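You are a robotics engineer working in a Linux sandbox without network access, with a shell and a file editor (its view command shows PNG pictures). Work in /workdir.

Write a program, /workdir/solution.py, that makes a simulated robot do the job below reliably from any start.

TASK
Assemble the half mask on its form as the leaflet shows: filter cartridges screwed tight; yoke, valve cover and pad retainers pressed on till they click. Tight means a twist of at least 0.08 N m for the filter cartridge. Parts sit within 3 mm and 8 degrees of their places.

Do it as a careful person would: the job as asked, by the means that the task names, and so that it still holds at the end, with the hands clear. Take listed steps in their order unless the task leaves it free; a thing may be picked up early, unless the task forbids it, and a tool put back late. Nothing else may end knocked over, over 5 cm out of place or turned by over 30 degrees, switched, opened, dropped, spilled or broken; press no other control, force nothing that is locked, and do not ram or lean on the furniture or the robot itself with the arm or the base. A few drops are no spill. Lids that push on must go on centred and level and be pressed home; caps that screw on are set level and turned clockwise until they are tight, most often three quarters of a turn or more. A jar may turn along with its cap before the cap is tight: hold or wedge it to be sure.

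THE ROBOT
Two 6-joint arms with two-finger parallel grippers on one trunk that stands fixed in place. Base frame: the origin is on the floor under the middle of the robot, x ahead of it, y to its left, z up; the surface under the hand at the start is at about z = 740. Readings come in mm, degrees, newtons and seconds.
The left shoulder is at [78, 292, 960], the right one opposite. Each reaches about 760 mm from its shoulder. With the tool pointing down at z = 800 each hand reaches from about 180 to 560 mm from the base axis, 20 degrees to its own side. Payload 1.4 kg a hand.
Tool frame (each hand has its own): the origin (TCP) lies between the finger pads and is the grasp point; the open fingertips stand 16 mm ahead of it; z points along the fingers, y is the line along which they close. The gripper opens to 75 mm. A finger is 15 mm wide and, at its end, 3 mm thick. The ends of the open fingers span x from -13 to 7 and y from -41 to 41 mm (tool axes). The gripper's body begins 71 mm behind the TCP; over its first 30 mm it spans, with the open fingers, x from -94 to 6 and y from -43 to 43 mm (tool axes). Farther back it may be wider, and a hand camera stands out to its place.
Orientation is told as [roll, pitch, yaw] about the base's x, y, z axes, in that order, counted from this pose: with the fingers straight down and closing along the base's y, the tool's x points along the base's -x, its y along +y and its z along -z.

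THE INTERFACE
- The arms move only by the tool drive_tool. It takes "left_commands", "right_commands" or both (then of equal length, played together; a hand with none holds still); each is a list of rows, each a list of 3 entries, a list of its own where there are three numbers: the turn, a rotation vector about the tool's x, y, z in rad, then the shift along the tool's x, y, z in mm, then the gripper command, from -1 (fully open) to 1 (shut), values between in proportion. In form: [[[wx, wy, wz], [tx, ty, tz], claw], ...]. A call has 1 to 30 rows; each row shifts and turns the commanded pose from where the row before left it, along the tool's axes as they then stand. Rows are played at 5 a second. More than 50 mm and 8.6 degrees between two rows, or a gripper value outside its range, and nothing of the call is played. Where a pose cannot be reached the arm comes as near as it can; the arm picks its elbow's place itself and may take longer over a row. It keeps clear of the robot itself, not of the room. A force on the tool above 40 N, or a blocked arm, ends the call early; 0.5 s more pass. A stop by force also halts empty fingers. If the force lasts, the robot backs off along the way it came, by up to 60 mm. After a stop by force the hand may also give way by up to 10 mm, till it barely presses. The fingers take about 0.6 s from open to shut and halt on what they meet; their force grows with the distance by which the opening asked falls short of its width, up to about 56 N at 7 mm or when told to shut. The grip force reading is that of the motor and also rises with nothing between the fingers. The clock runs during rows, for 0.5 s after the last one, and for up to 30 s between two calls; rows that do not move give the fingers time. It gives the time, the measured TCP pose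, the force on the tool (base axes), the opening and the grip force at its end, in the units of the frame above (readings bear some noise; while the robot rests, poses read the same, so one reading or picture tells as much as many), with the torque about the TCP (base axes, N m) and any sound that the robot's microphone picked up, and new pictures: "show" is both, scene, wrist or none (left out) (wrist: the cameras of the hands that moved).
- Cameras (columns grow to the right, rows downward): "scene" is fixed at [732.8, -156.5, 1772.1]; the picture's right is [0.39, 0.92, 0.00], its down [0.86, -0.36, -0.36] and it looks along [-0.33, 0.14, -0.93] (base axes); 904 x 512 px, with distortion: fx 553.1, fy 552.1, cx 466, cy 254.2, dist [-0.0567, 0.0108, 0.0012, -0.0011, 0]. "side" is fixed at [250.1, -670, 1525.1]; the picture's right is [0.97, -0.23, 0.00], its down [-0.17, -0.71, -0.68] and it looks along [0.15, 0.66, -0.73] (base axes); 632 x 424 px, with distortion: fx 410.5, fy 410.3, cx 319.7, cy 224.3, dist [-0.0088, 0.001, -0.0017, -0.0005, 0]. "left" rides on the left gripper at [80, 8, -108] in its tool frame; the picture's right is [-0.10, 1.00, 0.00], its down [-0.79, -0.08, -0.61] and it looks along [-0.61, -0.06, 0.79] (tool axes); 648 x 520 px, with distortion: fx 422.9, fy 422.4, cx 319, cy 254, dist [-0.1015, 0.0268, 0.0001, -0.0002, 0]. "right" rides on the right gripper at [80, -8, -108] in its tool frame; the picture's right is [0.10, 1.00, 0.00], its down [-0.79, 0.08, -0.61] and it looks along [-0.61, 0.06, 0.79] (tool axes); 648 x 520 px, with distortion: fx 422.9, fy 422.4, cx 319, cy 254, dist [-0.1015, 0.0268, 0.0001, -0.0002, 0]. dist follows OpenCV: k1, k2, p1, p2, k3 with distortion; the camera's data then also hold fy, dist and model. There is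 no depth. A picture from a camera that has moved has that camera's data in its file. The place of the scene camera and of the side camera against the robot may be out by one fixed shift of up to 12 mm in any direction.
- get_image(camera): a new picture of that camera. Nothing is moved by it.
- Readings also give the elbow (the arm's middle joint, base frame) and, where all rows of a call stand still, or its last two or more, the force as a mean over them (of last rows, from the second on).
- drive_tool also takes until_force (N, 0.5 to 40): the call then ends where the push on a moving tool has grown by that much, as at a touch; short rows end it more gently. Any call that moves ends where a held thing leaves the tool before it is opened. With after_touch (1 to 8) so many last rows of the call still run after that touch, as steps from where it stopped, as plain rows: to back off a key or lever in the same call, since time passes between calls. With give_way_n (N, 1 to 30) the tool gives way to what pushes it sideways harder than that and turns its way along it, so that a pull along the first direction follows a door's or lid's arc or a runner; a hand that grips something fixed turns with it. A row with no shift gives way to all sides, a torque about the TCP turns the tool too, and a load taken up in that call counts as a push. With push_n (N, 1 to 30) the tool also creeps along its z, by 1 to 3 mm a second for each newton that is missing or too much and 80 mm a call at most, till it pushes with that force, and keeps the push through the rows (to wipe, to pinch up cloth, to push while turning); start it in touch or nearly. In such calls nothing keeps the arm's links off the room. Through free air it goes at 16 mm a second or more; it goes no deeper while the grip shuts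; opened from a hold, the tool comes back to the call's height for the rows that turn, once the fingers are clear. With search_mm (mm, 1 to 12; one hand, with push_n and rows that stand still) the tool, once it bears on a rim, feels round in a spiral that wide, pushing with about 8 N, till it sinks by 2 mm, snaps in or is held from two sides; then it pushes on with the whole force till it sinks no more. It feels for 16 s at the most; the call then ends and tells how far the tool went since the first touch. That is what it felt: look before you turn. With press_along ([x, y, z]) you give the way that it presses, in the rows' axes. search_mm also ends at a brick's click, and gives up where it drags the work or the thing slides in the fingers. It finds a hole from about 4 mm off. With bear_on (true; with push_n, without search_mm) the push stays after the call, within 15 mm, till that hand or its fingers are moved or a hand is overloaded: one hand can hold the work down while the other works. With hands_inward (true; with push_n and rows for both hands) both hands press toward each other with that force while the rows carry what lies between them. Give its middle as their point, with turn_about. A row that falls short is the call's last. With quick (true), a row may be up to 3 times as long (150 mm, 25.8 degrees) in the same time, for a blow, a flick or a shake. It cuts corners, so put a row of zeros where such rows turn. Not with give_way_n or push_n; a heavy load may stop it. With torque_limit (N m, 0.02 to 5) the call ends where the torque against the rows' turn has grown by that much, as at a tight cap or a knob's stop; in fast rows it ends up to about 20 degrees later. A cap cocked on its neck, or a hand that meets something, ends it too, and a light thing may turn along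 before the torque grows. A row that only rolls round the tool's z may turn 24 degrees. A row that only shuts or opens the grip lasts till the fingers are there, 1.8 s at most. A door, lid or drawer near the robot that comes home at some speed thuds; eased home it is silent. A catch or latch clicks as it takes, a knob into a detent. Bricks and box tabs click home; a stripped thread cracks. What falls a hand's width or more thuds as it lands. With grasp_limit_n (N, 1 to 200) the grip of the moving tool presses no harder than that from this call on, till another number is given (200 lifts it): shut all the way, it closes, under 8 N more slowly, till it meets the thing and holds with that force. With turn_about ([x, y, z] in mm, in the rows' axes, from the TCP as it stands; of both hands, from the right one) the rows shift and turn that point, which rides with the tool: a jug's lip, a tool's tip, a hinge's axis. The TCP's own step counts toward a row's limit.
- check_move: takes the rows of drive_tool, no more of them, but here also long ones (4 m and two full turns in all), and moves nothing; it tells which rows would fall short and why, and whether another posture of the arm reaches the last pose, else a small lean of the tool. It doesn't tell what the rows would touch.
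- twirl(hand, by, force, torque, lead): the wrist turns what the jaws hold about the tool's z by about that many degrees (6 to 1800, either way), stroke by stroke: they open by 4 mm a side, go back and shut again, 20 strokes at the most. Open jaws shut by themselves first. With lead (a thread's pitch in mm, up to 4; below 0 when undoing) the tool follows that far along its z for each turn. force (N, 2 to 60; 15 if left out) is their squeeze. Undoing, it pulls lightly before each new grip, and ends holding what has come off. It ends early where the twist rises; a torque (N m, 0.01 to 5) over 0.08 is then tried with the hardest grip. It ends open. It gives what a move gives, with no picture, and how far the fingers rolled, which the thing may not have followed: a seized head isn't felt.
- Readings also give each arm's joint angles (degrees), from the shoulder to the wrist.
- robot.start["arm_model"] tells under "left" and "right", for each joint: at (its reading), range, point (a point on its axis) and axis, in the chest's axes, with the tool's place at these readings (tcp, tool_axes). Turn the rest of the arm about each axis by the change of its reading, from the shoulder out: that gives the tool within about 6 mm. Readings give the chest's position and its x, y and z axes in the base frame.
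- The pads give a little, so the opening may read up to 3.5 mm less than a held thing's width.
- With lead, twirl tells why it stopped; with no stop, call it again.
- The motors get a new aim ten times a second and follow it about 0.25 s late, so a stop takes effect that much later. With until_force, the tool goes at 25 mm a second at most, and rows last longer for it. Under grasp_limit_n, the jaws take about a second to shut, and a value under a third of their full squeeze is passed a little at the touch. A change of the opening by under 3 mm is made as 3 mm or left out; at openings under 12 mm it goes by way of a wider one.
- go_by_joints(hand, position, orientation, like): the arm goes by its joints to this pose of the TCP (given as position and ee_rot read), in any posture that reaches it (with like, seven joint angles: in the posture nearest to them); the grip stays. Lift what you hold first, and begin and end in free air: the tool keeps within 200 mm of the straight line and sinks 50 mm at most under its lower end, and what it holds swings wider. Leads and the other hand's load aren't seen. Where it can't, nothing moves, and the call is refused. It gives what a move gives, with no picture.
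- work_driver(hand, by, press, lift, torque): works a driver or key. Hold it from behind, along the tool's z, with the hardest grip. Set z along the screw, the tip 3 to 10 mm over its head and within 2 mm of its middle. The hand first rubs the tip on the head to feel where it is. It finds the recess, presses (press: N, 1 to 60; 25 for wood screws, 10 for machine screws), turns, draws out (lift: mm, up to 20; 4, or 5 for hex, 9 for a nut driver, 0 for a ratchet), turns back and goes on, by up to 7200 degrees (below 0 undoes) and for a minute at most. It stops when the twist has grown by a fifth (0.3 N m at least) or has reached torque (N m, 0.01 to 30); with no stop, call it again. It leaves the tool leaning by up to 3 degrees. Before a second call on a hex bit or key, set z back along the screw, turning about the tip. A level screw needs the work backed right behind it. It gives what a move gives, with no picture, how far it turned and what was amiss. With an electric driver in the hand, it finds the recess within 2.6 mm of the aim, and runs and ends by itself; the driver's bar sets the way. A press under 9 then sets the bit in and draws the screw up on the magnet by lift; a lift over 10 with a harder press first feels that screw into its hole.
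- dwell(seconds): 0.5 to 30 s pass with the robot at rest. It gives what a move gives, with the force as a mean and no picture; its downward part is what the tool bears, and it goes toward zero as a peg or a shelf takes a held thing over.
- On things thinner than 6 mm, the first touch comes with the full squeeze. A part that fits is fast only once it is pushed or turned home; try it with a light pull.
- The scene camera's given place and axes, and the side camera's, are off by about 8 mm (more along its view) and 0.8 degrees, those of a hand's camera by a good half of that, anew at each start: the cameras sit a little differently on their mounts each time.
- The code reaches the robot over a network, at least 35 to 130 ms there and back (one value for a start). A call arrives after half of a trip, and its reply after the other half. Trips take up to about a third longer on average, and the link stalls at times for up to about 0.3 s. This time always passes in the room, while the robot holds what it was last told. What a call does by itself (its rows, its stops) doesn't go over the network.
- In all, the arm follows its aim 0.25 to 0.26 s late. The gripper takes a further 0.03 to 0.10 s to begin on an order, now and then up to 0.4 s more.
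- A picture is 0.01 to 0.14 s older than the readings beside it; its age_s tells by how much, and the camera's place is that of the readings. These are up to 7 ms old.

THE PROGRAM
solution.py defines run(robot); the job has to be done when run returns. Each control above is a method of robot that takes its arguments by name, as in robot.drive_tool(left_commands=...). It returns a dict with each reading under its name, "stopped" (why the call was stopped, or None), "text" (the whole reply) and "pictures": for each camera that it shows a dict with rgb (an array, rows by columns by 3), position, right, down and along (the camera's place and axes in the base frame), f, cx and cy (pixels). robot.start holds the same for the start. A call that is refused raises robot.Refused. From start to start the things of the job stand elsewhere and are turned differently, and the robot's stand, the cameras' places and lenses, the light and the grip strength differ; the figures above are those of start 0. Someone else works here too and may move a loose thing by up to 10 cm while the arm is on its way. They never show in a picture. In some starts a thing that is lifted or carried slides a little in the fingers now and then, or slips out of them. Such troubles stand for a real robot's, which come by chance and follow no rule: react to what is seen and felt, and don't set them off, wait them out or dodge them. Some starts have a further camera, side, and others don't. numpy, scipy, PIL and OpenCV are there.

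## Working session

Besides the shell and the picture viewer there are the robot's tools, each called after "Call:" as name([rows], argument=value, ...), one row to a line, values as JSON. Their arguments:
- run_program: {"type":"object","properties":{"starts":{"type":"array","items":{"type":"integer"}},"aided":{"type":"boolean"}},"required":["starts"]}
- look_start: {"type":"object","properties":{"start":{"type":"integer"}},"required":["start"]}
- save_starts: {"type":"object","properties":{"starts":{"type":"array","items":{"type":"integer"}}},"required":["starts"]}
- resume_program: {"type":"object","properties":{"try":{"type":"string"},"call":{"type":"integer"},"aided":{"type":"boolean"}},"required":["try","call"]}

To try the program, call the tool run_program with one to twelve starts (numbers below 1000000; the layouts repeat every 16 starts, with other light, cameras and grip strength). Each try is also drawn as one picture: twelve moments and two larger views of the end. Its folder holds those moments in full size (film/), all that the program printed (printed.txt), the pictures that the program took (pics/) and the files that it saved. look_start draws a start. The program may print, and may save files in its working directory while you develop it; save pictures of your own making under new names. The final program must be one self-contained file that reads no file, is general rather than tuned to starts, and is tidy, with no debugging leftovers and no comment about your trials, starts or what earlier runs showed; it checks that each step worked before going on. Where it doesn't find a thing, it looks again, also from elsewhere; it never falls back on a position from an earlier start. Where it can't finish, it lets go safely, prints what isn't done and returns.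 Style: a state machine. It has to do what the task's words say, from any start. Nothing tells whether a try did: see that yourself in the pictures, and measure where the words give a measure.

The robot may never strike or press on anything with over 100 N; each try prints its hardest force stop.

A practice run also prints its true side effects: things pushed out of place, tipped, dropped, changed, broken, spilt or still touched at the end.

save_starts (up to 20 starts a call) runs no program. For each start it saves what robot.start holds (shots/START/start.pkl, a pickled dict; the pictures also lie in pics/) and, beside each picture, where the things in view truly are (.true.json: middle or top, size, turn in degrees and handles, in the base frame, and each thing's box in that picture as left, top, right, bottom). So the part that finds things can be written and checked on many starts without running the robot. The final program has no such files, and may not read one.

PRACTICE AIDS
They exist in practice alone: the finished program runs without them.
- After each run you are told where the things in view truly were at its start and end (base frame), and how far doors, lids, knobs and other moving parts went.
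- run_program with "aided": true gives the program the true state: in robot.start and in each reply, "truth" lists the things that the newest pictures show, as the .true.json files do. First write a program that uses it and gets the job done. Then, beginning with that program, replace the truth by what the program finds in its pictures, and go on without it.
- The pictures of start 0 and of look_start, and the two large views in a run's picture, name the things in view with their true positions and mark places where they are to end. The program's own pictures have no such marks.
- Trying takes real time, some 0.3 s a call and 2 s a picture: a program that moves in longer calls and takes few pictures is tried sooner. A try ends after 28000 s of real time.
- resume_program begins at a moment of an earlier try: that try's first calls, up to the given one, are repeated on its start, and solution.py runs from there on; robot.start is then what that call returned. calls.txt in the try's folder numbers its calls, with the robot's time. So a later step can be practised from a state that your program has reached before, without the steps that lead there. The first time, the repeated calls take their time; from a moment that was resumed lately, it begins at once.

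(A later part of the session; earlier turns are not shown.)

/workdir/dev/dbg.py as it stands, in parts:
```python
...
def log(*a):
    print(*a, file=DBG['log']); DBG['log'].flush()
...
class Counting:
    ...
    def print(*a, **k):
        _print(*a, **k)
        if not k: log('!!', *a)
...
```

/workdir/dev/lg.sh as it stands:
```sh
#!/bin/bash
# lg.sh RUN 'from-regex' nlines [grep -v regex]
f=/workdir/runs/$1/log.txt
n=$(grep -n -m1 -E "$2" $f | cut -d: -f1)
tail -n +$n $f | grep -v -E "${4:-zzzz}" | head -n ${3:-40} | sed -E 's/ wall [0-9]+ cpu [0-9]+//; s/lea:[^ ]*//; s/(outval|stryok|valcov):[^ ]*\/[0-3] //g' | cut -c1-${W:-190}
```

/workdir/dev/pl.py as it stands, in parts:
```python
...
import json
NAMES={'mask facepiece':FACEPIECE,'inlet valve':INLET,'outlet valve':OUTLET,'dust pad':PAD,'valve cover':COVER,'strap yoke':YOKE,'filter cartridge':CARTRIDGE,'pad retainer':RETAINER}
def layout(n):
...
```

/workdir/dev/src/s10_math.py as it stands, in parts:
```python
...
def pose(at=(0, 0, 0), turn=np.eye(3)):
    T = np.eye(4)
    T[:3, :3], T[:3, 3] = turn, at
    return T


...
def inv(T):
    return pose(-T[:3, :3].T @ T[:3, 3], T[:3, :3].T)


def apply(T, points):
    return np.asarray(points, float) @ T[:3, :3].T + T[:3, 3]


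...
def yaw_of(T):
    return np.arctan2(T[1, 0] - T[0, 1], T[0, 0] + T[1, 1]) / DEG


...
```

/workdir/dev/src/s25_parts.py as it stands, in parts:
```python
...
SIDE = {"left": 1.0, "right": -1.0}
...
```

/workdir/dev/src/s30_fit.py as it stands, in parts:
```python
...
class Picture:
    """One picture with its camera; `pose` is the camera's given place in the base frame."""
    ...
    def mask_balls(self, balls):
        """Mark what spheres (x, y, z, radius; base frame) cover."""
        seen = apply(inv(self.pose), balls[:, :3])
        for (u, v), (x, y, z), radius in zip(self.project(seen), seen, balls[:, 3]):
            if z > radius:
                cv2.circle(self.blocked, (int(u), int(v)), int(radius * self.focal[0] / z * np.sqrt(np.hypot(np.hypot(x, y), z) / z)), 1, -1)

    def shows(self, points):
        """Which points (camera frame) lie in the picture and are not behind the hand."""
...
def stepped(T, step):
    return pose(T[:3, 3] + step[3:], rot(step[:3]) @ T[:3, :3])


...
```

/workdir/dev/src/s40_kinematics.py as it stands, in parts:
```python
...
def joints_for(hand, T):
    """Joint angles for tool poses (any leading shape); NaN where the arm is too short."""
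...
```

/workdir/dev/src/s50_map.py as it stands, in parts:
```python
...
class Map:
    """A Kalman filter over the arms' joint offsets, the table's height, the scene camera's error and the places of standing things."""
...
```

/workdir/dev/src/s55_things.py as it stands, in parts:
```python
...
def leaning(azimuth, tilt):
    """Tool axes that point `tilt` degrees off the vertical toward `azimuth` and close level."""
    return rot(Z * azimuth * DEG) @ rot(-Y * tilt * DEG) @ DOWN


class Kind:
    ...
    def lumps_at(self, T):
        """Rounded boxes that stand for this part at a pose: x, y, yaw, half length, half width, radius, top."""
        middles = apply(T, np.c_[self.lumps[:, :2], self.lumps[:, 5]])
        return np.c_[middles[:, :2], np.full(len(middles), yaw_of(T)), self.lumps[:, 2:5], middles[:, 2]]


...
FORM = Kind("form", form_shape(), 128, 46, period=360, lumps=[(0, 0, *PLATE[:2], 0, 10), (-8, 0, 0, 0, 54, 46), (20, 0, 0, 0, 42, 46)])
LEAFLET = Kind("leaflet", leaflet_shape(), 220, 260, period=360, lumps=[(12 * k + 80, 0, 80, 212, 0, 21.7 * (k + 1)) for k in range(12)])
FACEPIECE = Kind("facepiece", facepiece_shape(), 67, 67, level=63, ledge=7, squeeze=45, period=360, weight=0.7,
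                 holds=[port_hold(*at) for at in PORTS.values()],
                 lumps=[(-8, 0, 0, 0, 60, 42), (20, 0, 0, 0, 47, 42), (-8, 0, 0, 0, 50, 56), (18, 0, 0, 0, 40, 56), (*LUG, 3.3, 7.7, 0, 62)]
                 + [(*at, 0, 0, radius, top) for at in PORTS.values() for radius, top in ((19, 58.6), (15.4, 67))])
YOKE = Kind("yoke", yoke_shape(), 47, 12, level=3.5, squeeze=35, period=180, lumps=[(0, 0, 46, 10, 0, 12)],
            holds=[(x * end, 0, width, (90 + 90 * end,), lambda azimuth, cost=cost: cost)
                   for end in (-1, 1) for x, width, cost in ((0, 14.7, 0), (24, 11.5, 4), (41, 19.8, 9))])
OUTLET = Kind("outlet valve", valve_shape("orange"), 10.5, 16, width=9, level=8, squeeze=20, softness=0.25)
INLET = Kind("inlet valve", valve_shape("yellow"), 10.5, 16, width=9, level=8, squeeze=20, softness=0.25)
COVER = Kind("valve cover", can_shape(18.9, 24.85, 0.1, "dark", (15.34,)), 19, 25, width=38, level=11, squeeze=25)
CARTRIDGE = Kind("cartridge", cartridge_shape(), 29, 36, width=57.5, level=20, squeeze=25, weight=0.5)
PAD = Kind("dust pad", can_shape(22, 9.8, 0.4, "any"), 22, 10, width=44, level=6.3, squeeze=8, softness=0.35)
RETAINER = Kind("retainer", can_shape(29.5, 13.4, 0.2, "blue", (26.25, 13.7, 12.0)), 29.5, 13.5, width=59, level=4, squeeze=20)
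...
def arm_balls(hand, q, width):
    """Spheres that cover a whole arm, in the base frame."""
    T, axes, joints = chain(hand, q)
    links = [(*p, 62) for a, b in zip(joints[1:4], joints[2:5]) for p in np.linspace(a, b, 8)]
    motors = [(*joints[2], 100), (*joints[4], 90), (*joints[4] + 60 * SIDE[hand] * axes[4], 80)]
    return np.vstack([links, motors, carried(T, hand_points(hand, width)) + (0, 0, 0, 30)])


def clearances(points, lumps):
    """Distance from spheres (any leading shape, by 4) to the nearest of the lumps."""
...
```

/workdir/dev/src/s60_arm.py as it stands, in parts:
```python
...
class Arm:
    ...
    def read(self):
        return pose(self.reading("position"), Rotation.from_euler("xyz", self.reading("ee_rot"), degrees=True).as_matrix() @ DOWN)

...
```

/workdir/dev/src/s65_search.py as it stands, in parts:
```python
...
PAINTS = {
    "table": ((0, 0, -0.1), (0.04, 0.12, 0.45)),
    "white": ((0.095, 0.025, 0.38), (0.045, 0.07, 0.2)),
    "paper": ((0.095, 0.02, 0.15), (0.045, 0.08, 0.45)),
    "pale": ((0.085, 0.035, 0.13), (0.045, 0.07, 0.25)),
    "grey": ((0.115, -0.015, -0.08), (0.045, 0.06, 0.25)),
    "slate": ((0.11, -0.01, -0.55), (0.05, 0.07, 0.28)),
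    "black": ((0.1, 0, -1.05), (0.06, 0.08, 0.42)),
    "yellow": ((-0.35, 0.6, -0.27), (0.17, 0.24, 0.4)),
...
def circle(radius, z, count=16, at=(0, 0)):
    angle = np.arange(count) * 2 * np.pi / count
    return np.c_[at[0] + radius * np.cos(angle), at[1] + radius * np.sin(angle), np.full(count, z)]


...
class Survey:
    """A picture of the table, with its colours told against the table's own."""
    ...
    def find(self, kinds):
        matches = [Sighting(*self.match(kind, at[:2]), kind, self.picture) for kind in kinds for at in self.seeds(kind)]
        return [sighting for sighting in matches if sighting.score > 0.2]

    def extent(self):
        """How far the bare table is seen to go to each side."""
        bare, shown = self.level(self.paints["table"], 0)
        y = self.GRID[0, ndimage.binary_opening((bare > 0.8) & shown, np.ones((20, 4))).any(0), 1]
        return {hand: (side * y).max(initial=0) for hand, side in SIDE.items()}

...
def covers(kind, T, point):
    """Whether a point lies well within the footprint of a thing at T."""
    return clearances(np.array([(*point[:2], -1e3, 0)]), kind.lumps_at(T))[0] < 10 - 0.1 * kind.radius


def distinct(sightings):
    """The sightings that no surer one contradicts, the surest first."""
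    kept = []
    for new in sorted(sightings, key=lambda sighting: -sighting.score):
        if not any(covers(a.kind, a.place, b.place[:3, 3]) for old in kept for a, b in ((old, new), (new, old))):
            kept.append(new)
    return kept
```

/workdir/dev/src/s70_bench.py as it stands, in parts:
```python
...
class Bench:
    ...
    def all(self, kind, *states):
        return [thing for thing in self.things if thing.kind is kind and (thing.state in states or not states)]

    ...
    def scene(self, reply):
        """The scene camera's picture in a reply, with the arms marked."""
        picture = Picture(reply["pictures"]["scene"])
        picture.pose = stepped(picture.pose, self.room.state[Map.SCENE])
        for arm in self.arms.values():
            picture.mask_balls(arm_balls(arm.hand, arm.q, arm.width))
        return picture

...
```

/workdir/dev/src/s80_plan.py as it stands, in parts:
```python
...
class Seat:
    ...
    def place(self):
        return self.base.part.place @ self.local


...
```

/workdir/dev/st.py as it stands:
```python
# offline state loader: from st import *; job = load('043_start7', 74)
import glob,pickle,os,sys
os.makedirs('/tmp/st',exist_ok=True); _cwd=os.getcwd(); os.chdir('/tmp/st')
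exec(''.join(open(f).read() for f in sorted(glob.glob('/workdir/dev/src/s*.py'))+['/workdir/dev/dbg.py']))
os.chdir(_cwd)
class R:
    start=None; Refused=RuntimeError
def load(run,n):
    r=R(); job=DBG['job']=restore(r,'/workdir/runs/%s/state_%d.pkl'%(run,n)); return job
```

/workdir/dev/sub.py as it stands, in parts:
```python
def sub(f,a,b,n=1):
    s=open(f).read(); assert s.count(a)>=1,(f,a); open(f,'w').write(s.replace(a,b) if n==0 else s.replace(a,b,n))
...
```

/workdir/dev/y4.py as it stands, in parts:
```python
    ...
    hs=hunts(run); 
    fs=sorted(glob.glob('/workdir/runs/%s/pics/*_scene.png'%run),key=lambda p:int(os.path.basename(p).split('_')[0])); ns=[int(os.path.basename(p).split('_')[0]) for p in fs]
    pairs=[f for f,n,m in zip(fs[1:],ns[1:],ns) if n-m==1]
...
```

```bash
cd /workdir/dev; cat src/s60_arm.py; cat src/s10_math.py | head -40; ls /workdir/runs/059_start150/pics | head -30; W=260 ./lg.sh 059_start150 'things|==|!!' 30
```

```text
# ---------------------------------------------------------------- moving an arm

class Trouble(Exception):
    """A step did not work out."""


def eased(n):
    """n shares from just above 0 up to 1, slow at both ends."""
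    t = np.arange(1, n + 1) / n
    return t - 0.6 * np.sin(2 * np.pi * t) / (2 * np.pi)


def between(A, B, share):
    return pose(A[:3, 3] + share * (B[:3, 3] - A[:3, 3]), A[:3, :3] @ rot(share * rotvec(A[:3, :3].T @ B[:3, :3])))


def apart(A, B):
    """Distance (mm) and angle (degrees) between two poses."""
    return np.linalg.norm(A[:3, 3] - B[:3, 3]), np.linalg.norm(rotvec(A[:3, :3].T @ B[:3, :3])) / DEG


def angles_of(T):
    """A tool's roll, pitch and yaw, as the robot tells them."""
    return Rotation.from_matrix(T[:3, :3] @ DOWN.T).as_euler("xyz", degrees=True).tolist()


class Arm:
    """One arm, moved in true poses: joint offsets and friction are made up for here."""

    FRICTION = np.array([0.17, 0.33, 0.17, 0.2, 0.2, 0.2])
    MOST_BIAS = np.array([0.6 * DEG] * 3 + [3, 3, 5])

    def __init__(self, robot, readings, room, hand):
        self.robot, self.readings, self.room, self.hand = robot, readings, room, hand
        self.aim, self.aim_doubt, self.claw = self.read, self.doubt(2.0, 0.3), -1.0
        self.mount, self.views = inv(self.read) @ Picture(robot.start["pictures"][hand]).pose, 1
        self.eye, self.eye_doubt = self.mount, spread(inv(self.mount), 0, 0, 5.0, 0.3)
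        self.heard, self.drift, self.bias, self.settled = "", np.eye(4), np.zeros(6), 0
        self.load, self.held_width, self.shapes, self.in_hand, self.gripped = None, 0.0, [], np.eye(4), np.eye(4)

    def reading(self, name):
        return self.readings[f"{self.hand}_{name}"]

    @property
    def read(self):
        return pose(self.reading("position"), Rotation.from_euler("xyz", self.reading("ee_rot"), degrees=True).as_matrix() @ DOWN)

    @property
    def q(self):
        """The true joint angles."""
        q = joints_for(self.hand, self.read)
        return q + self.room.joint_error(self.hand, q)

    @property
    def tool(self):
        return chain(self.hand, self.q)[0]

    @property
    def width(self):
        return self.reading("grip_width")

    def slack(self, poses):
        """Degrees from the nearest joint limit at each true pose."""
        return slack(joints_for(self.hand, poses) - self.room.state[Map.OFFSETS[self.hand]])

    def call(self, control, **arguments):
        reply = getattr(self.robot, control)(**arguments)
        self.readings.update(reply)
        self.heard += reply.get("heard") or ""
        if self.load and (self.width < 0.6 * self.held_width or "left the tool" in (reply.get("stopped") or "")):
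            thing, self.load, self.aim, self.aim_doubt = self.load, None, self.read, self.doubt(10.0, 2.0)
            thing.stands(self.tool @ self.in_hand, 50, state="missing")
            raise Trouble(f"the {thing.kind.name} slipped out of the fingers")
        return reply

    def play(self, aims, **options):
        """Send aims (in the motors' own terms) as rows; gives the reason of an early stop, if any."""
        rows = []
        for aim in aims:
            distance, angle = apart(self.aim, aim)
            self.aim_doubt = self.aim_doubt + self.doubt(0.1 * np.sqrt(distance), 0.008 * np.sqrt(distance))
            count = int(max(distance / 48, angle / 8.3)) + 1
            for T in [between(self.aim, aim, (k + 1) / count) for k in range(count)]:
                step, self.aim = inv(self.aim) @ T, T
                rows.append([rotvec(step).tolist(), step[:3, 3].tolist(), float(self.claw)])
        for first in range(0, len(rows), 30):
            reply = self.call("drive_tool", **{self.hand + "_commands": rows[first:first + 30]}, **options)
            stop = reply["stopped"] or next((key for key in reply if "out of reach" in key), None)
            if stop:
                self.aim, self.aim_doubt = self.read, self.doubt(10.0, 2.0)
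                return stop
        return None

    @staticmethod
    def doubt(shift, turn):
        return np.diag(np.repeat((turn * DEG, shift), 3) ** 2)

    def trim(self, q):
        """The motors' aim wanders off the sum of the rows: correct it by where the arm came to rest in free air."""
        T, axes, points = chain(self.hand, q)
        play = np.c_[axes, np.cross(axes, T[:3, 3] - points)].T * DEG * (0.1, 0.13, 0.15, 0.15, 0.15, 0.2)
        weight = np.linalg.inv(self.aim_doubt + play @ play.T + self.doubt(0.45, 0.04))
        miss = difference(self.read, T)
        miss *= min(1.0, 6 / np.sqrt(miss @ weight @ miss + 1e-9))
        self.aim = stepped(self.aim, self.aim_doubt @ weight @ miss)
        self.aim_doubt = self.aim_doubt - self.aim_doubt @ weight @ self.aim_doubt

    def leads(self, q, force, point):
        """How far (degrees) the soft joints must be led for `point` (tool frame) to push with a force."""
        T, axes, points = chain(self.hand, q)
        return np.cross(axes, apply(T, point) - points) @ force / 1000 / STIFFNESS / DEG

    def bearing(self, q):
        """The joints' lead that bears the held thing's weight."""
        return self.leads(q, Z * self.load.kind.weight, self.in_hand[:3, 3]) if self.load else 0

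    def motor_angles(self, q):
        return q - self.room.joint_error(self.hand, q - self.room.joint_error(self.hand, q))

    def motor_pose(self, angles):
        return chain(self.hand, np.clip(angles, LIMITS[:, 0] + 0.3, LIMITS[:, 1] - 0.3))[0]

    def follow(self, path, pushes=None, free=True, **options):
        """Follow true joint angles. Each joint is led by its friction while it turns, by the load, and by `pushes` (degrees).
        In free air a last rocking of the aim, within the friction, brings each joint to its place from either side."""
        now, lead, aims = joints_for(self.hand, self.read), np.zeros(6), []
        for q, push in zip(path, np.zeros_like(path) if pushes is None else pushes):
            step = self.motor_angles(q) - now
            step[np.abs(step) < 0.02] = 0
            lead, now = np.where(step == 0, lead, np.sign(step) * self.FRICTION), now + step
            aims.append(now + lead + self.bearing(q) + push)
        aims += [now + self.bearing(q) + self.FRICTION * k for k in (1, 1, -1, -1, 0)] if free else [aims[-1]] * 2
        stop = self.play([self.motor_pose(aim) for aim in aims], **options)
        if free and stop:
            raise Trouble(f"the arm was stopped: {stop}")
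        if free and slack(now) > 1:
            self.trim(now)
        return stop

    def go(self, way):
        """Follow a long way, after which the last picture's correction no longer holds."""
        self.drift, self.settled = np.eye(4), 0
        self.follow(way)

    def work(self, steps, point, **options):
        """Go through (pose, force) steps, one a row, with `point` (tool frame) pushing by that force."""
        path = joints_for(self.hand, inv(self.drift) @ np.array([T for T, _ in steps]))
        if np.isnan(path).any():
            raise Trouble("a pose is out of reach")
        return self.follow(path, [self.leads(q, force, point) for q, (_, force) in zip(path, steps)], free=False, **options)

    def seen_tool(self):
        """The tool's pose as corrected by the latest picture."""
        return self.drift @ self.tool

    def load_points(self):
        """Spheres round the held thing, in the tool frame."""
        if not self.load:
            return np.zeros((0, 4))
        x, y, length, breadth, radius, top = self.load.kind.lumps[0]
        rings = [(x + (length + radius) * np.cos(a), y + (breadth + radius) * np.sin(a), z) for a in np.arange(12) * np.pi / 6 for z in (0, top)]
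        return np.c_[apply(self.in_hand, rings), np.zeros(24)]

    def line(self, start, end, speed):
        """Joint angles along the straight way between two poses, about `speed` mm a row apart."""
        distance, angle = apart(start, end)
        return joints_for(self.hand, np.array([between(start, end, s) for s in eased(int(max(distance, 6 * angle) / speed * 1.3) + 1)]))

    def move(self, T, speed=15.0, **options):
        path = self.line(self.tool, inv(self.drift) @ T, speed)
        if np.isnan(path).any():
            raise Trouble("a pose is out of reach")
        return self.follow(path, **options)

    def jump(self, T):
        """A short move in free air, given to the joints as an absolute aim; it repeats better than rows do."""
        q = joints_for(self.hand, inv(self.drift) @ T)
        if np.isnan(q).any():
            raise Trouble("a pose is out of reach")
        wanted = self.motor_angles(q)
        aim = self.motor_pose(wanted + np.tanh((wanted - joints_for(self.hand, self.read)) / 0.3) * self.FRICTION + self.bearing(q))
        sent = stepped(aim, self.bias)
        try:
            reply = self.call("go_by_joints", hand=self.hand, position=sent[:3, 3].tolist(), orientation=angles_of(sent),
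                              like=self.reading("joint angles"))
        except self.robot.Refused:
            return self.move(T, speed=4)
        if reply["stopped"] or apart(self.seen_tool(), T)[0] > 11:
            self.aim, self.aim_doubt, self.bias = self.read, self.doubt(10.0, 2.0), np.zeros(6)
            raise Trouble("something is in the hand's way")
        self.aim, self.aim_doubt = aim, self.doubt(0.6, 0.1)

    def settle(self, T, point=TIP, within=0.6, level=1.5, tries=8):
        """Come to rest at a pose from a little above, again and again till `point` (tool frame) is near enough to its place."""
        miss = self.seen_tool()[:3, 3] - T[:3, 3]
        if miss[2] > 10 and np.hypot(*miss[:2]) > 2.5:
            self.move(raised(T, miss[2]), speed=3)
        if miss[2] > 18:
            self.move(raised(T, 9), speed=7)
        for _ in range(tries):
            self.jump(raised(T, 5))
            self.jump(T)
            self.settled += 1
            self.bias = np.clip(self.bias - difference(self.seen_tool(), T) / min(self.settled + 0.3, 4), -self.MOST_BIAS, self.MOST_BIAS)
            miss = apply(self.seen_tool(), point) - apply(T, point)
            if np.hypot(*miss[:2]) < within and abs(miss[2]) < level or miss[2] < -7:
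                return

    def grip(self, width, **options):
        """Set the opening (mm) without moving the arm."""
        self.claw = float(np.clip(1 - 2 * width / 75.5, -1, 1))
        for _ in range(3):
            if not self.play([self.aim] * 3, **options):
                break

    def relax(self):
        """Set the aim right where the arm is, so that it neither presses nor creeps."""
        now = joints_for(self.hand, self.read)
        self.play([self.motor_pose(now + self.bearing(now))])

    def feel_for_seat(self):
        """Let the held part, which bears on a rim, feel round for its way down."""
        self.play([self.aim] * 3, push_n=6, search_mm=3, press_along=(-Z @ self.seen_tool()[:3, :3]).tolist())
        self.aim, self.aim_doubt = self.read, self.doubt(10.0, 2.0)
        self.jump(self.seen_tool())

    def take(self, thing, grip, width):
        """Shut the fingers on a thing that stands between them."""
        kind, in_hand = thing.kind, inv(self.seen_tool()) @ thing.place
        self.relax()
        self.grip(0, grasp_limit_n=kind.squeeze)
        if not max((1 - kind.softness) * width - 7.5, 2) < self.width < (2.3 * kind.radius if thing.state == "stray" else width) + 4:
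            raise Trouble(f"the fingers met the {kind.name} badly, at {self.width:.0f} mm")
        in_hand[1, 3] = inv(grip)[1, 3]
        self.load, self.held_width, self.in_hand, self.gripped, thing.state = thing, self.width, in_hand, in_hand, "held"
        self.shapes = [kind.shape.squashed(in_hand[1, :3], share) for share in np.arange(1, 0.999 - kind.softness, -0.025)]

    def let_go(self, play):
        """Open by `play` mm more than the held thing's own width; fingers that jam inside a rim rise out of it."""
        width, self.load = min(self.width / (1 - self.load.kind.softness) + play, 75), None
        for _ in range(3):
            self.grip(width)
            if self.width > width - 4:
                return
            self.grip(self.width - 3.5)
            self.move(raised(self.seen_tool(), 2.5), speed=1.5, free=False)

    def view(self):
        """A new picture from this hand. Its camera's place is steadier than the pose reading, and replaces it."""
        picture = Picture(self.call("get_image", camera=self.hand)["pictures"][self.hand])
        self.views += 1
        self.mount = stepped(self.mount, difference(inv(self.read) @ picture.pose, self.mount) / self.views)
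        read = picture.pose @ inv(self.mount)
        self.readings.update({self.hand + "_position": read[:3, 3], self.hand + "_ee_rot": angles_of(read)})
        picture.hand, picture.q = self.hand, joints_for(self.hand, read)
        if self.width > 60 and np.trace(self.eye_doubt[3:, 3:]) > 0.02:
            self.find_eye(picture)
        picture.mask_hand(self.eye, self.width)
        return picture

    def find_eye(self, picture):
        """Place the camera on the hand by the outline of the open fingers."""
        unknown = np.trace(self.eye_doubt[3:, 3:]) > 9
        fit = Fit(picture, fingers_shape(self.hand, self.width), inv(self.eye), self.eye_doubt,
                  search=56 * unknown, reaches=(20, 12, 7, 4, 3) if unknown else (4, 3))
        if fit.score > 0.7:
            self.eye, self.eye_doubt = inv(fit.T), fit.covariance
        return fit
import collections
import enum
import itertools

import cv2
import numpy as np
from scipy import ndimage
from scipy.spatial.transform import Rotation

# ---------------------------------------------------------------- rigid poses (4 x 4, mm)

X, Y, Z = np.eye(3)
DOWN = np.diag([-1.0, 1.0, -1.0])
DEG = np.pi / 180


def unit(v):
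    return v / (np.linalg.norm(v, axis=-1, keepdims=True) + 1e-12)


def rot(vector):
    return cv2.Rodrigues(np.array(vector, float))[0]


def rotvec(matrix):
    return Rotation.from_matrix(matrix[:3, :3]).as_rotvec()


def pose(at=(0, 0, 0), turn=np.eye(3)):
    T = np.eye(4)
    T[:3, :3], T[:3, 3] = turn, at
    return T


def upright(at, yaw=0.0):
    return pose(at, rot(Z * yaw * DEG))


def inv(T):
    return pose(-T[:3, :3].T @ T[:3, 3], T[:3, :3].T)
000_left.json
000_left.png
000_right.json
000_right.png
000_scene.json
000_scene.png
000_side.json
000_side.png
004_scene.json
004_scene.png
008_scene.json
008_scene.png
014_left.json
014_left.png
018_left.json
018_left.png
021_left.json
021_left.png
027_right.json
027_right.png
031_right.json
031_right.png
035_right.json
035_right.png
038_scene.json
038_scene.png
042_scene.json
042_scene.png
048_left.json
048_left.png
== c0 t0 SURVEY facepiece None | 
  things form fix 552,-99 | leafle fix 734,-181 | facepi loo 583,116 | yoke loo 758,-270 | outlet loo 516,247 | inlet  loo 417,29 | inlet  loo 475,41 | valve  loo 345,15 | cartri loo 480,-347 | dust p loo 339,-201 | retain loo 247,-286 | cartri loo 470,-231 | 
== c6 t20 CALIBRATE facepiece None | masfac:584,98,773/-93/0
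    v000 see form OK s 0.93 n 515 sur 1.7 at [ 549.3 -119.1  739.9] 0.4 drift [-0.8  0.4  0.3]
    v000 see cartridge OK s 0.86 n 383 sur 1.8 at [ 476.1 -377.9  740. ] 0.0 drift [ 0.4  0.8 -1.2]
    v000 see cartridge OK s 0.91 n 379 sur 0.7 at [ 465.9 -254.6  740. ] 0.0 drift [-0.1  0.1 -0.4]
    v001 see form OK s 0.90 n 483 sur 0.5 at [ 549.3 -121.3  740. ] 0.2 drift [0.1 0.4 0. ]
    v001 see cartridge OK s 0.86 n 383 sur 1.1 at [ 476.  -378.2  740. ] 0.0 drift [ 0.8  0.9 -0.9]
    v001 see cartridge OK s 0.91 n 377 sur 0.6 at [ 465.8 -254.5  740. ] 0.0 drift [ 0.3  0.6 -0.5]
    v002 see form OK s 0.90 n 373 sur 0.9 at [ 550.3 -121.1  739.9] 0.1 drift [-0.7 -0.2  0.4]
    v002 see retainer OK s 0.90 n 218 sur 1.1 at [ 592.4 -336.4  740. ] 0.0 drift [-0.2  0.3 -0.7]
    v002 see cartridge OK s 0.88 n 262 sur 0.6 at [ 475.  -377.2  740. ] 0.0 drift [ 0.1 -0.  -0.6]
    v002 see cartridge OK s 0.92 n 368 sur 0.5 at [ 465.6 -254.   740. ] 0.0 drift [-0.1  0.3 -0.5]
    v003 see form OK s 0.91 n 396 sur 2.9 at [ 559.7 -111.6  740.5] 0.7 drift [-0.6  0.2 -0.4]
    v003 see yoke FAIL s 0.42 n 238 sur 1.4 at [ 766.6 -287.   740.6] 150.7 drift [-0.6  0.2 -0.4]
    v003 see inlet valve OK s 0.96 n 69 sur 1.0 at [420.8  18.6 740.6] 0.0 drift [ 0.2 -0.6 -0.2]
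    v003 see inlet valve OK s 0.96 n 66 sur 0.5 at [479.   30.4 740.6] 0.0 drift [ 0.1 -0.3  0. ]
    v004 see form OK s 0.90 n 382 sur 0.9 at [ 559.8 -111.8  740.5] 0.7 drift [-0.7  0.7 -0.4]
    v004 see retainer OK s 0.91 n 311 sur 0.9 at [ 604.3 -328.   740.5] 0.0 drift [-0.5  0.4 -0.1]
    v004 see cartridge OK s 0.93 n 221 sur 0.8 at [ 476.1 -246.3  740.6] 0.0 drift [-0.5  0.9 -0.3]
    v005 see form OK s 0.91 n 397 sur 1.7 at [ 560.3 -111.1  740.4] 0.8 drift [ 0.3  0.3 -0.2]
    v005 see facepiece OK s 0.70 n 409 sur 0.7 at [588.9 107.5 740.5] -2.7 drift [ 0.2 -0.2 -0. ]
    v005 see dust pad OK s 0.91 n 68 sur 0.5 at [384.5 -78.7 740.5] 0.0 drift [ 0.1 -0.1 -0.2]
    v005 see inlet valve OK s 0.97 n 67 sur 0.3 at [420.4  20.2 740.5] 0.0 drift [ 0.1 -0.2  0.2]
    v005 see inlet valve OK s 0.96 n 69 sur 0.3 at [478.7  32.6 740.4] 0.0 drift [ 0.1 -0.1  0.3]
  offsets [ -2.14  -0.16  -0.33   1.33  -0.85   0.01   1.62  -1.3    0.15  -2.48   1.75  -1.1  740.43  -0.01  -0.     0.01  -0.48  -0.09   9.76] [array([  87.42,    8.32, -113.74]), array([  78.11,   -6.43, -101.12])]
== c26 t69 SURVEY facepiece None | masfac:584,98,773/-93/0 
  things form fix 560,-111 | leafle fix 743,-193 | facepi loo 588,107 | yoke loo 764,-333 | outlet loo 519,238 | inlet  loo 420,20 | inlet  loo 478,32 | valve  loo 348,3 | cartri loo 488,-368 | dust p loo 343,-216 | retain loo 251,-303 | cartri loo 477,-245 | 
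== c31 t85 CHOOSE facepiece None | masfac:584,98,773/-93/0
  plan facepiece [588.85 107.54] 13.5 left tilt 41 w 30.7 loose 0 spot None
```

View /workdir/runs/059_start150/pics/042_scene.png

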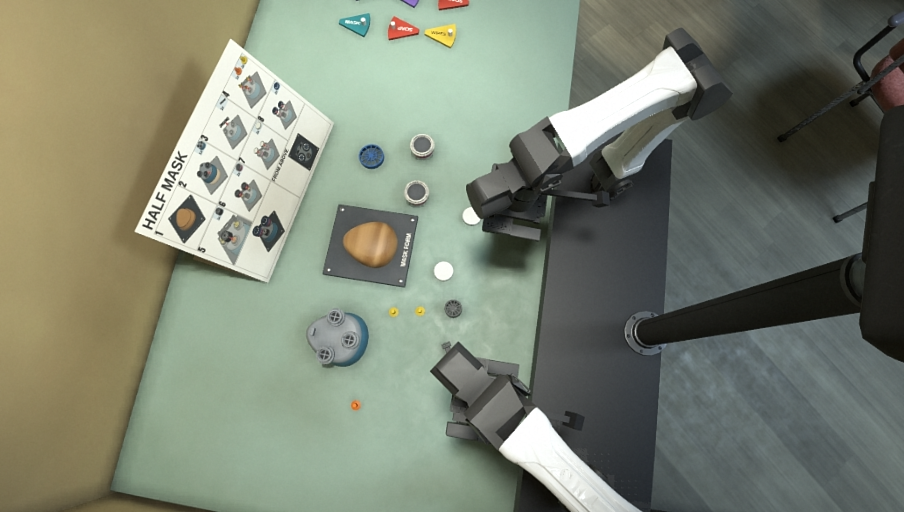

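```bash
cd /workdir/dev; cat > y6.py <<'E'
from st import *
import json
run='059_start150'
job=load(run,74); b=job.bench
L=b.all(LEAFLET)[0]; print(L.place[:3,3],yaw_of(L.place))
for f in sorted(glob.glob('/workdir/runs/%s/pics/*_scene.png'%run))[:9]:
    data=json.load(open(f[:-4]+'.json')); data['rgb']=cv2.imread(f)[:,:,::-1]
    pic=Picture(data); pic.pose=stepped(pic.pose,b.room.state[Map.SCENE])
    s=Survey(pic,b.room.table)
    print(os.path.basename(f),[(round(float(x.score),2),x.place[:2,3].round(),round(float(clearances(np.r_[x.place[:2,3],-1e3,0],LEAFLET.lumps_at(L.place))),1)) for x in s.find([YOKE])])
E
python y6.py; ls /workdir/shots | wc -l; cat /workdir/shots/0/pics/*scene.true.json | head -c 900
```

```text
[ 744.1  -193.44  739.38] -8.0
000_scene.png [(0.24, array([488.,  39.]), 286.5), (0.24, array([ 770., -288.]), 0.0), (0.25, array([503.,  34.]), 270.5), (0.26, array([430., 202.]), 390.0), (0.24, array([213., 122.]), 570.2), (0.26, array([424., 204.]), 397.0)]
004_scene.png [(0.25, array([ 771., -285.]), 0.0), (0.24, array([ 766., -334.]), 0.0), (0.24, array([ 314., -531.]), 420.3), (0.29, array([272., 384.]), 621.7)]
008_scene.png [(0.29, array([319., 104.]), 462.9), (0.25, array([ 770., -285.]), 0.0), (0.38, array([358., 120.]), 428.3), (0.25, array([ 770., -285.]), 0.0)]
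038_scene.png [(0.24, array([ 770., -285.]), 0.0), (0.25, array([ 767., -334.]), 0.0), (0.24, array([ 767., -332.]), 0.0), (0.24, array([ 309., -531.]), 425.2), (0.28, array([275., 386.]), 620.6), (0.27, array([282., 386.]), 614.9)]
042_scene.png [(0.27, array([311.,  91.]), 468.9), (0.24, array([ 770., -285.]), 0.0), (0.38, array([342., 104.]), 440.5)]
100_scene.png [(0.23, array([ 770., -285.]), 0.0), (0.35, array([272., 393.]), 627.5), (0.24, array([ 767., -333.]), 0.0), (0.24, array([ 767., -332.]), 0.0), (0.24, array([ 308., -529.]), 425.9)]
104_scene.png [(0.35, array([312.,  97.]), 469.0), (0.25, array([ 770., -288.]), 0.0), (0.37, array([344., 110.]), 440.1)]
109_scene.png [(0.25, array([ 770., -288.]), 0.0), (0.27, array([272., 386.]), 623.3), (0.24, array([ 767., -334.]), 0.0), (0.24, array([ 767., -333.]), 0.0), (0.24, array([ 308., -528.]), 424.9)]
112_scene.png [(0.31, array([309.,  96.]), 470.9), (0.25, array([ 770., -284.]), 0.0), (0.39, array([342., 107.]), 441.1), (0.24, array([ 767., -335.]), 0.0)]
36
{"time_s": 0.0, "things": [{"name": "mask facepiece", "centre": [589.0, 153.0, 773.0], "size": [118.0, 133.0, 67.0], "yaw": -89.0, "tilt": 0, "foot_top_z": [740.0, 807.0], "box": [556, 295, 626, 364]}, {"name": "inlet valve", "centre": [447.0, 154.0, 748.0], "size": [21.0, 21.0, 16.0], "yaw": 134.0, "tilt": 0, "foot_top_z": [740.0, 756.0], "box": [551, 263, 561, 272]}, {"name": "inlet valve", "centre": [475.0, 327.0, 748.0], "size": [21.0, 21.0, 16.0], "yaw": -105.0, "tilt": 0, "foot_top_z": [740.0, 756.0], "box": [633, 242, 643, 253]}, {"name": "outlet valve", "centre": [601.0, 334.0, 748.0], "size": [21.0, 21.0, 16.0], "yaw": -16.0, "tilt": 0, "foot_top_z": [740.0, 756.0], "box": [668, 295, 679, 305]}, {"name": "dust pad", "centre": [479.0, -238.0, 745.0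], "size": [44.0, 44.0, 10.0], "yaw": -161.0, "tilt": 0, "foot_top_z": [740.0, 750.0], "box": [366, 349, 391, 373]}, {"name": "dust pa
```

```bash
cd /workdir/dev; python - <<'E'
import cv2,numpy as np
a=cv2.imread('/workdir/runs/059_start150/pics/038_scene.png')[230:480,330:620]; b=cv2.imread('/workdir/runs/059_start150/pics/042_scene.png')[230:480,330:620]
cv2.imwrite('/tmp/v.png',cv2.resize(np.hstack([a,b]),None,fx=2.2,fy=2.2,interpolation=cv2.INTER_CUBIC))
E
```

```text
(no output)
```

View /tmp/v.png

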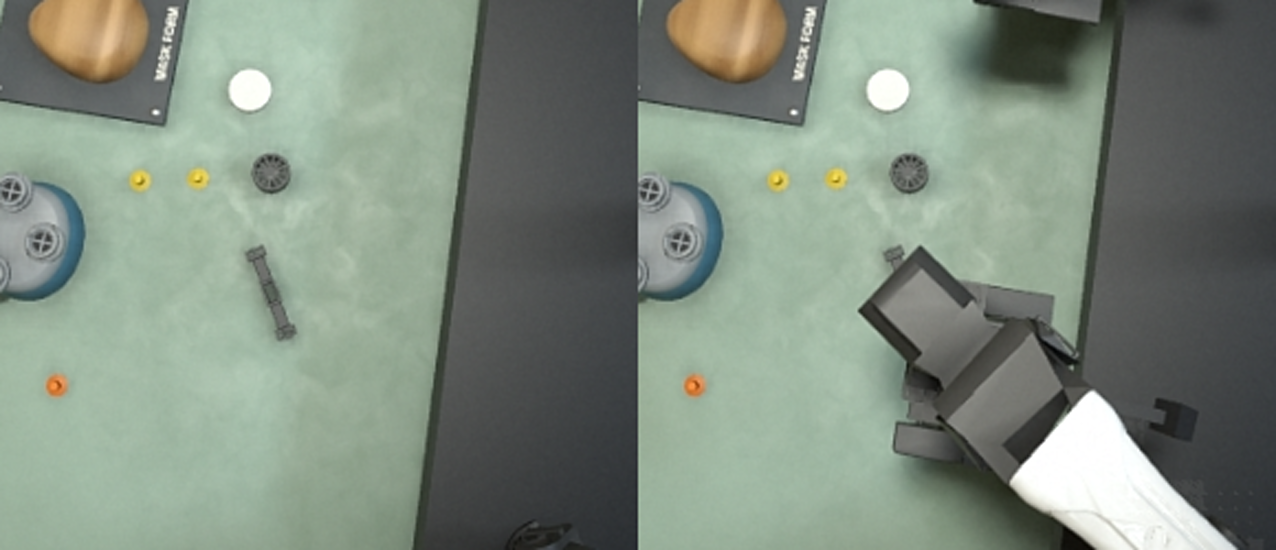

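```bash
cd /workdir/dev; python - <<'E'
import json,glob
for s in (6,22):
    T=json.load(open(glob.glob('/workdir/shots/%d/pics/*scene.true.json'%s)[0]))['things']
    print(s,[(t['name'][:8],t['centre'][:2]) for t in T])
E
ls /workdir/runs | grep -E '^0(49|5)' | tr '\n' ' '; ls /workdir/runs/059_start150 | grep -v -E '^v[0-9]|^state' ; grep -n -i -m3 'yoke' /workdir/runs/059_start150/printed.txt
```

```text
6 [('mask fac', [584.0, 98.0]), ('inlet va', [474.0, 23.0]), ('inlet va', [416.0, 12.0]), ('outlet v', [517.0, 232.0]), ('dust pad', [379.0, -85.0]), ('dust pad', [336.0, -224.0]), ('valve co', [344.0, -3.0]), ('strap yo', [325.0, 112.0]), ('filter c', [470.0, -255.0]), ('pad reta', [241.0, -309.0]), ('filter c', [478.0, -375.0]), ('pad reta', [597.0, -337.0])]
22 [('mask fac', [584.0, 98.0]), ('inlet va', [474.0, 23.0]), ('inlet va', [416.0, 12.0]), ('outlet v', [517.0, 232.0]), ('dust pad', [379.0, -85.0]), ('dust pad', [336.0, -224.0]), ('valve co', [344.0, -3.0]), ('strap yo', [325.0, 112.0]), ('filter c', [470.0, -255.0]), ('pad reta', [241.0, -309.0]), ('filter c', [478.0, -375.0]), ('pad reta', [597.0, -337.0]), ('yellow w', [493.0, -709.0])]
049_start100 049_start101 049_start102 049_start103 049_start104 049_start105 049_start106 049_start107 050_start105 051_start104 051_start106 052_start108 052_start109 052_start110 052_start111 052_start112 052_start113 052_start114 052_start115 052_start116 052_start117 052_start118 052_start119 053_start118 054_start118 055_start118 056_start118 057_start120 057_start121 057_start122 057_start123 057_start124 057_start125 057_start126 057_start127 058_start128 058_start129 058_start130 058_start131 058_start132 058_start133 058_start134 058_start143 059_start144 059_start145 059_start146 059_start147 059_start148 059_start150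 059_start152 059_start153 059_start154 059_start156 059_start157 059_start159 calls.txt
film
film.png
jumps.txt
log.txt
pics
printed.txt
solution.py
1:DRAG: the yoke is out of reach
2:DRAG: the yoke is out of reach
3:DRAG: the yoke is out of reach
```

```bash
cd /workdir/dev; cat > y7.py <<'E'
from st import *
import json,re
exec(open(sys.argv[1]).read()) if len(sys.argv)>1 else None
names={'mask facepiece':FACEPIECE,'inlet valve':INLET,'outlet valve':OUTLET,'dust pad':PAD,'valve cover':COVER,'strap yoke':YOKE,'filter cartridge':CARTRIDGE,'pad retainer':RETAINER}
def truth(s):
    out={}
    for k in (s%16,s%16+16):
        T=json.load(open(glob.glob('/workdir/shots/%d/pics/*scene.true.json'%k)[0]))['things']
        for t in T:
            if t['name'] in names: out[tuple(t['centre'][:2])]=names[t['name']]
    return out
runs={}
for d in sorted(glob.glob('/workdir/runs/0[45]*')):
    n=int(os.path.basename(d)[:3]); s=int(d.split('start')[1])
    if n>=46 and os.path.exists(d+'/state_0.pkl'): runs.setdefault(s,d)
kinds=globals().get('KINDS') or list(names.values())
true={k:[] for k in kinds}; false={k:[] for k in kinds}
for s,d in sorted(runs.items()):
    fs=sorted(glob.glob(d+'/pics/*_scene.png'))
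    f=fs[1]; data=json.load(open(f[:-4]+'.json')); data['rgb']=cv2.imread(f)[:,:,::-1]
    job=load(os.path.basename(d),0); b=job.bench
    pic=Picture(data)
    for h in SIDE:
        pic.mask_balls(arm_balls(h,joints_for(h,pose((225,min(390,b.extent[h]-125)*SIDE[h],960),leaning(0,5))),75))
    sv=Survey(pic,740.); T=truth(s)
    ss=distinct(sv.find([FORM,LEAFLET]+kinds))
    for at,k in T.items():
        if k in kinds:
            vis=pic.shows(apply(inv(pic.pose),circle(k.radius*.8,745,at=at))).mean()
            sc=max([x.score for x in ss if x.kind is k and np.hypot(*(x.place[:2,3]-at))<40],default=0)
            if vis>.95: true[k].append((round(float(sc),2),s))
    for x in ss:
        if x.kind in kinds and not any(k is x.kind and np.hypot(*(x.place[:2,3]-at))<40 for at,k in T.items()): false[x.kind].append((round(float(x.score),2),s,tuple(int(v) for v in x.place[:2,3])))
for k in kinds:
    print(k.name,len(true[k]),'median',np.median([a for a,_ in true[k]]),'low',sorted(true[k])[:8]); print('    false',len(false[k]),sorted(false[k])[::-1][:8])
E
time python y7.py
```

```text
facepiece 68 median 0.6 low [(0.45, 117), (0.5, 127), (0.5, 145), (0.51, 2), (0.51, 101), (0.51, 112), (0.51, 112), (0.52, 100)]
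    false 8 [(0.24, 119, (605, -246)), (0.22, 109, (605, -146)), (0.22, 13, (619, -13)), (0.22, 0, (622, -90)), (0.21, 146, (615, -50)), (0.21, 128, (627, 8)), (0.21, 6, (609, -49)), (0.2, 13, (615, -140))]
inlet valve 128 median 0.75 low [(0.51, 145), (0.54, 1), (0.54, 152), (0.55, 5), (0.57, 111), (0.58, 100), (0.58, 120), (0.6, 3)]
    false 34 [(0.4, 108, (542, -603)), (0.33, 106, (515, -643)), (0.27, 153, (521, -707)), (0.24, 121, (529, -696)), (0.24, 121, (468, -721)), (0.24, 14, (486, -508)), (0.24, 13, (523, -669)), (0.23, 124, (510, -623))]
outlet valve 68 median 0.74 low [(0.55, 14), (0.56, 100), (0.58, 110), (0.59, 101), (0.59, 121), (0.62, 3), (0.62, 106), (0.64, 5)]
    false 1 [(0.21, 133, (713, -636))]
dust pad 122 median 0.91 low [(0.0, 118), (0.0, 159), (0.5, 156), (0.5, 156), (0.61, 114), (0.63, 9), (0.65, 109), (0.71, 146)]
    false 1 [(0.85, 118, (351, -261))]
valve cover 64 median 0.66 low [(0.36, 150), (0.44, 15), (0.45, 134), (0.46, 127), (0.46, 143), (0.49, 102), (0.53, 123), (0.54, 118)]
    false 33 [(0.33, 154, (644, 252)), (0.33, 10, (600, 297)), (0.31, 154, (602, 281)), (0.31, 122, (595, 317)), (0.31, 106, (634, 291)), (0.29, 148, (743, 338)), (0.29, 103, (673, 193)), (0.29, 102, (746, -310))]
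yoke 64 median 0.65 low [(0.0, 150), (0.36, 134), (0.4, 114), (0.42, 118), (0.43, 102), (0.43, 146), (0.44, 104), (0.45, 13)]
    false 84 [(0.4, 117, (305, -438)), (0.28, 121, (793, -199)), (0.27, 153, (777, -217)), (0.27, 10, (807, -290)), (0.26, 148, (758, 3)), (0.26, 105, (775, -228)), (0.26, 4, (755, -5)), (0.26, 1, (733, -206))]
cartridge 128 median 0.76 low [(0.0, 118), (0.0, 118), (0.46, 100), (0.51, 154), (0.52, 122), (0.53, 106), (0.54, 4), (0.54, 132)]
    false 2 [(0.77, 118, (497, -412)), (0.75, 118, (487, -291))]
retainer 119 median 0.66 low [(0.0, 118), (0.0, 118), (0.34, 125), (0.34, 157), (0.36, 123), (0.41, 146), (0.46, 0), (0.46, 15)]
    false 2 [(0.63, 118, (255, -349)), (0.6, 118, (619, -377))]
real	3m18.749s
user	3m17.992s
sys	0m1.557s
```

```bash
cd /workdir/dev; python - <<'E'
import cv2,numpy as np
im=cv2.imread('/workdir/runs/059_start150/pics/038_scene.png')[:,:,::-1].astype(float)
r,g,b=np.moveaxis(np.log(im+4),-1,0); tone=np.dstack([(r+b)/2-g,(r-b)/2,(r+g+b)/3])
t=tone[350:380,465:485].mean((0,1)); print('table',t,im[350:380,465:485].mean((0,1)))
for y in range(344,384,4):
    x=int(round(446+(y-345)*14/36)); print(y,x,(tone[y,x]-t).round(2),im[y,x])
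print('cover',(tone[303:314,448:459].mean((0,1))-t).round(2))
E
cat > p7.py <<'E'
KINDS=[YOKE,COVER]
PAINTS['black']=((0.1,0,-0.92),(0.06,0.08,0.5))
E
time python y7.py p7.py
```

```text
table [-1.16699650e-01  2.89525266e-03  5.12998382e+00] [159.105      178.73666667 158.15166667]
344 446 [ 0.04  0.01 -0.39] [109. 117. 107.]
348 447 [ 0.1   0.   -0.37] [112. 114. 111.]
352 449 [ 0.1   0.01 -0.39] [111. 112. 109.]
356 450 [ 0.1   0.   -0.38] [111. 113. 110.]
360 452 [ 0.02 -0.   -0.53] [ 92. 102.  92.]
364 453 [ 0.01  0.   -0.54] [ 92. 102.  91.]
368 455 [ 0.1   0.   -0.59] [90. 91. 89.]
372 456 [ 0.09  0.   -0.39] [110. 112. 109.]
376 458 [ 0.09  0.   -0.4 ] [109. 111. 108.]
380 460 [ 0.06 -0.   -0.56] [91. 97. 91.]
cover [ 0.07  0.   -0.5 ]
yoke 64 median 0.625 low [(0.37, 100), (0.43, 150), (0.5, 13), (0.5, 134), (0.51, 4), (0.52, 114), (0.53, 124), (0.54, 102)]
    false 52 [(0.39, 117, (307, -436)), (0.24, 153, (778, -217)), (0.24, 134, (464, -97)), (0.23, 150, (462, -64)), (0.23, 148, (760, 4)), (0.23, 115, (792, -164)), (0.23, 105, (776, -230)), (0.23, 4, (756, -4))]
valve cover 64 median 0.59 low [(0.47, 150), (0.48, 15), (0.49, 100), (0.49, 104), (0.49, 144), (0.5, 111), (0.5, 127), (0.51, 117)]
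    false 34 [(0.31, 106, (589, 321)), (0.3, 122, (592, 319)), (0.3, 121, (749, -214)), (0.3, 106, (634, 291)), (0.29, 10, (762, -248)), (0.28, 148, (745, 336)), (0.28, 118, (753, -329)), (0.27, 134, (737, -309))]
real	1m27.226s
user	1m26.443s
sys	0m1.397s
```

```bash
cd /workdir/dev; python - <<'E'
from sub import *
sub(S,'"black": ((0.1, 0, -1.05), (0.06, 0.08, 0.42)),','"black": ((0.1, 0, -0.93), (0.06, 0.08, 0.52)),')
sub(S,'''    """Whether a point lies well within the footprint of a thing at T."""
    return clearances(np.array([(*point[:2], -1e3, 0)]), kind.lumps_at(T))[0] < 10 - 0.1 * kind.radius''','''    """Whether a point lies within the footprint of a thing at T, or right beside that of a small one."""
    return clearances(np.r_[point[:2], -1e3, 0], kind.lumps_at(T)) < max(10 - 0.1 * kind.radius, 1)''')
E
grep -n "covers" src/*; cat sub.py; time python y7.py
```

```text
src/s30_fit.py:39:        """Mark what the hand covers; `eye` is the camera's pose in the tool frame."""
src/s65_search.py:155:def covers(kind, T, point):
src/s65_search.py:164:        if not any(covers(a.kind, a.place, b.place[:3, 3]) for old in kept for a, b in ((old, new), (new, old))):
src/s70_bench.py:278:        return mirages < 2 and not doubtful and not any(covers(t.kind, t.place, at) for t in fixtures)
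def sub(f,a,b,n=1):
    s=open(f).read(); assert s.count(a)>=1,(f,a); open(f,'w').write(s.replace(a,b) if n==0 else s.replace(a,b,n))
A,B,J,P,T,S,M,F,PT=['src/'+n+'.py' for n in 's60_arm s70_bench s90_job s80_plan s55_things s65_search s50_map s30_fit s25_parts'.split()]
facepiece 68 median 0.6 low [(0.45, 117), (0.5, 127), (0.5, 145), (0.51, 2), (0.51, 101), (0.51, 112), (0.51, 112), (0.52, 100)]
    false 0 []
inlet valve 128 median 0.75 low [(0.51, 145), (0.54, 1), (0.54, 152), (0.55, 5), (0.57, 111), (0.58, 100), (0.58, 120), (0.6, 3)]
    false 34 [(0.4, 108, (542, -603)), (0.33, 106, (515, -643)), (0.27, 153, (521, -707)), (0.24, 121, (529, -696)), (0.24, 121, (468, -721)), (0.24, 14, (486, -508)), (0.24, 13, (523, -669)), (0.23, 124, (510, -623))]
outlet valve 68 median 0.74 low [(0.55, 14), (0.56, 100), (0.58, 110), (0.59, 101), (0.59, 121), (0.62, 3), (0.62, 106), (0.64, 5)]
    false 1 [(0.21, 133, (713, -636))]
dust pad 122 median 0.91 low [(0.0, 118), (0.0, 159), (0.5, 156), (0.5, 156), (0.61, 114), (0.63, 9), (0.65, 109), (0.71, 146)]
    false 1 [(0.85, 118, (351, -261))]
valve cover 64 median 0.58 low [(0.47, 15), (0.47, 150), (0.48, 144), (0.49, 100), (0.49, 104), (0.49, 111), (0.49, 127), (0.5, 117)]
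    false 5 [(0.31, 106, (589, 321)), (0.3, 122, (595, 317)), (0.3, 106, (633, 290)), (0.28, 148, (745, 336)), (0.24, 116, (759, 316))]
yoke 64 median 0.62 low [(0.37, 100), (0.43, 150), (0.49, 134), (0.5, 4), (0.5, 13), (0.51, 114), (0.52, 124), (0.53, 104)]
    false 3 [(0.38, 117, (307, -436)), (0.21, 147, (328, 377)), (0.21, 123, (399, -592))]
cartridge 128 median 0.76 low [(0.0, 118), (0.0, 118), (0.46, 100), (0.51, 154), (0.52, 122), (0.53, 106), (0.54, 4), (0.54, 132)]
    false 2 [(0.77, 118, (497, -412)), (0.75, 118, (487, -291))]
retainer 119 median 0.66 low [(0.0, 118), (0.0, 118), (0.34, 125), (0.34, 157), (0.36, 123), (0.41, 146), (0.46, 0), (0.46, 15)]
    false 2 [(0.63, 118, (255, -349)), (0.6, 118, (619, -377))]
real	2m52.322s
user	2m51.766s
sys	0m1.580s
```

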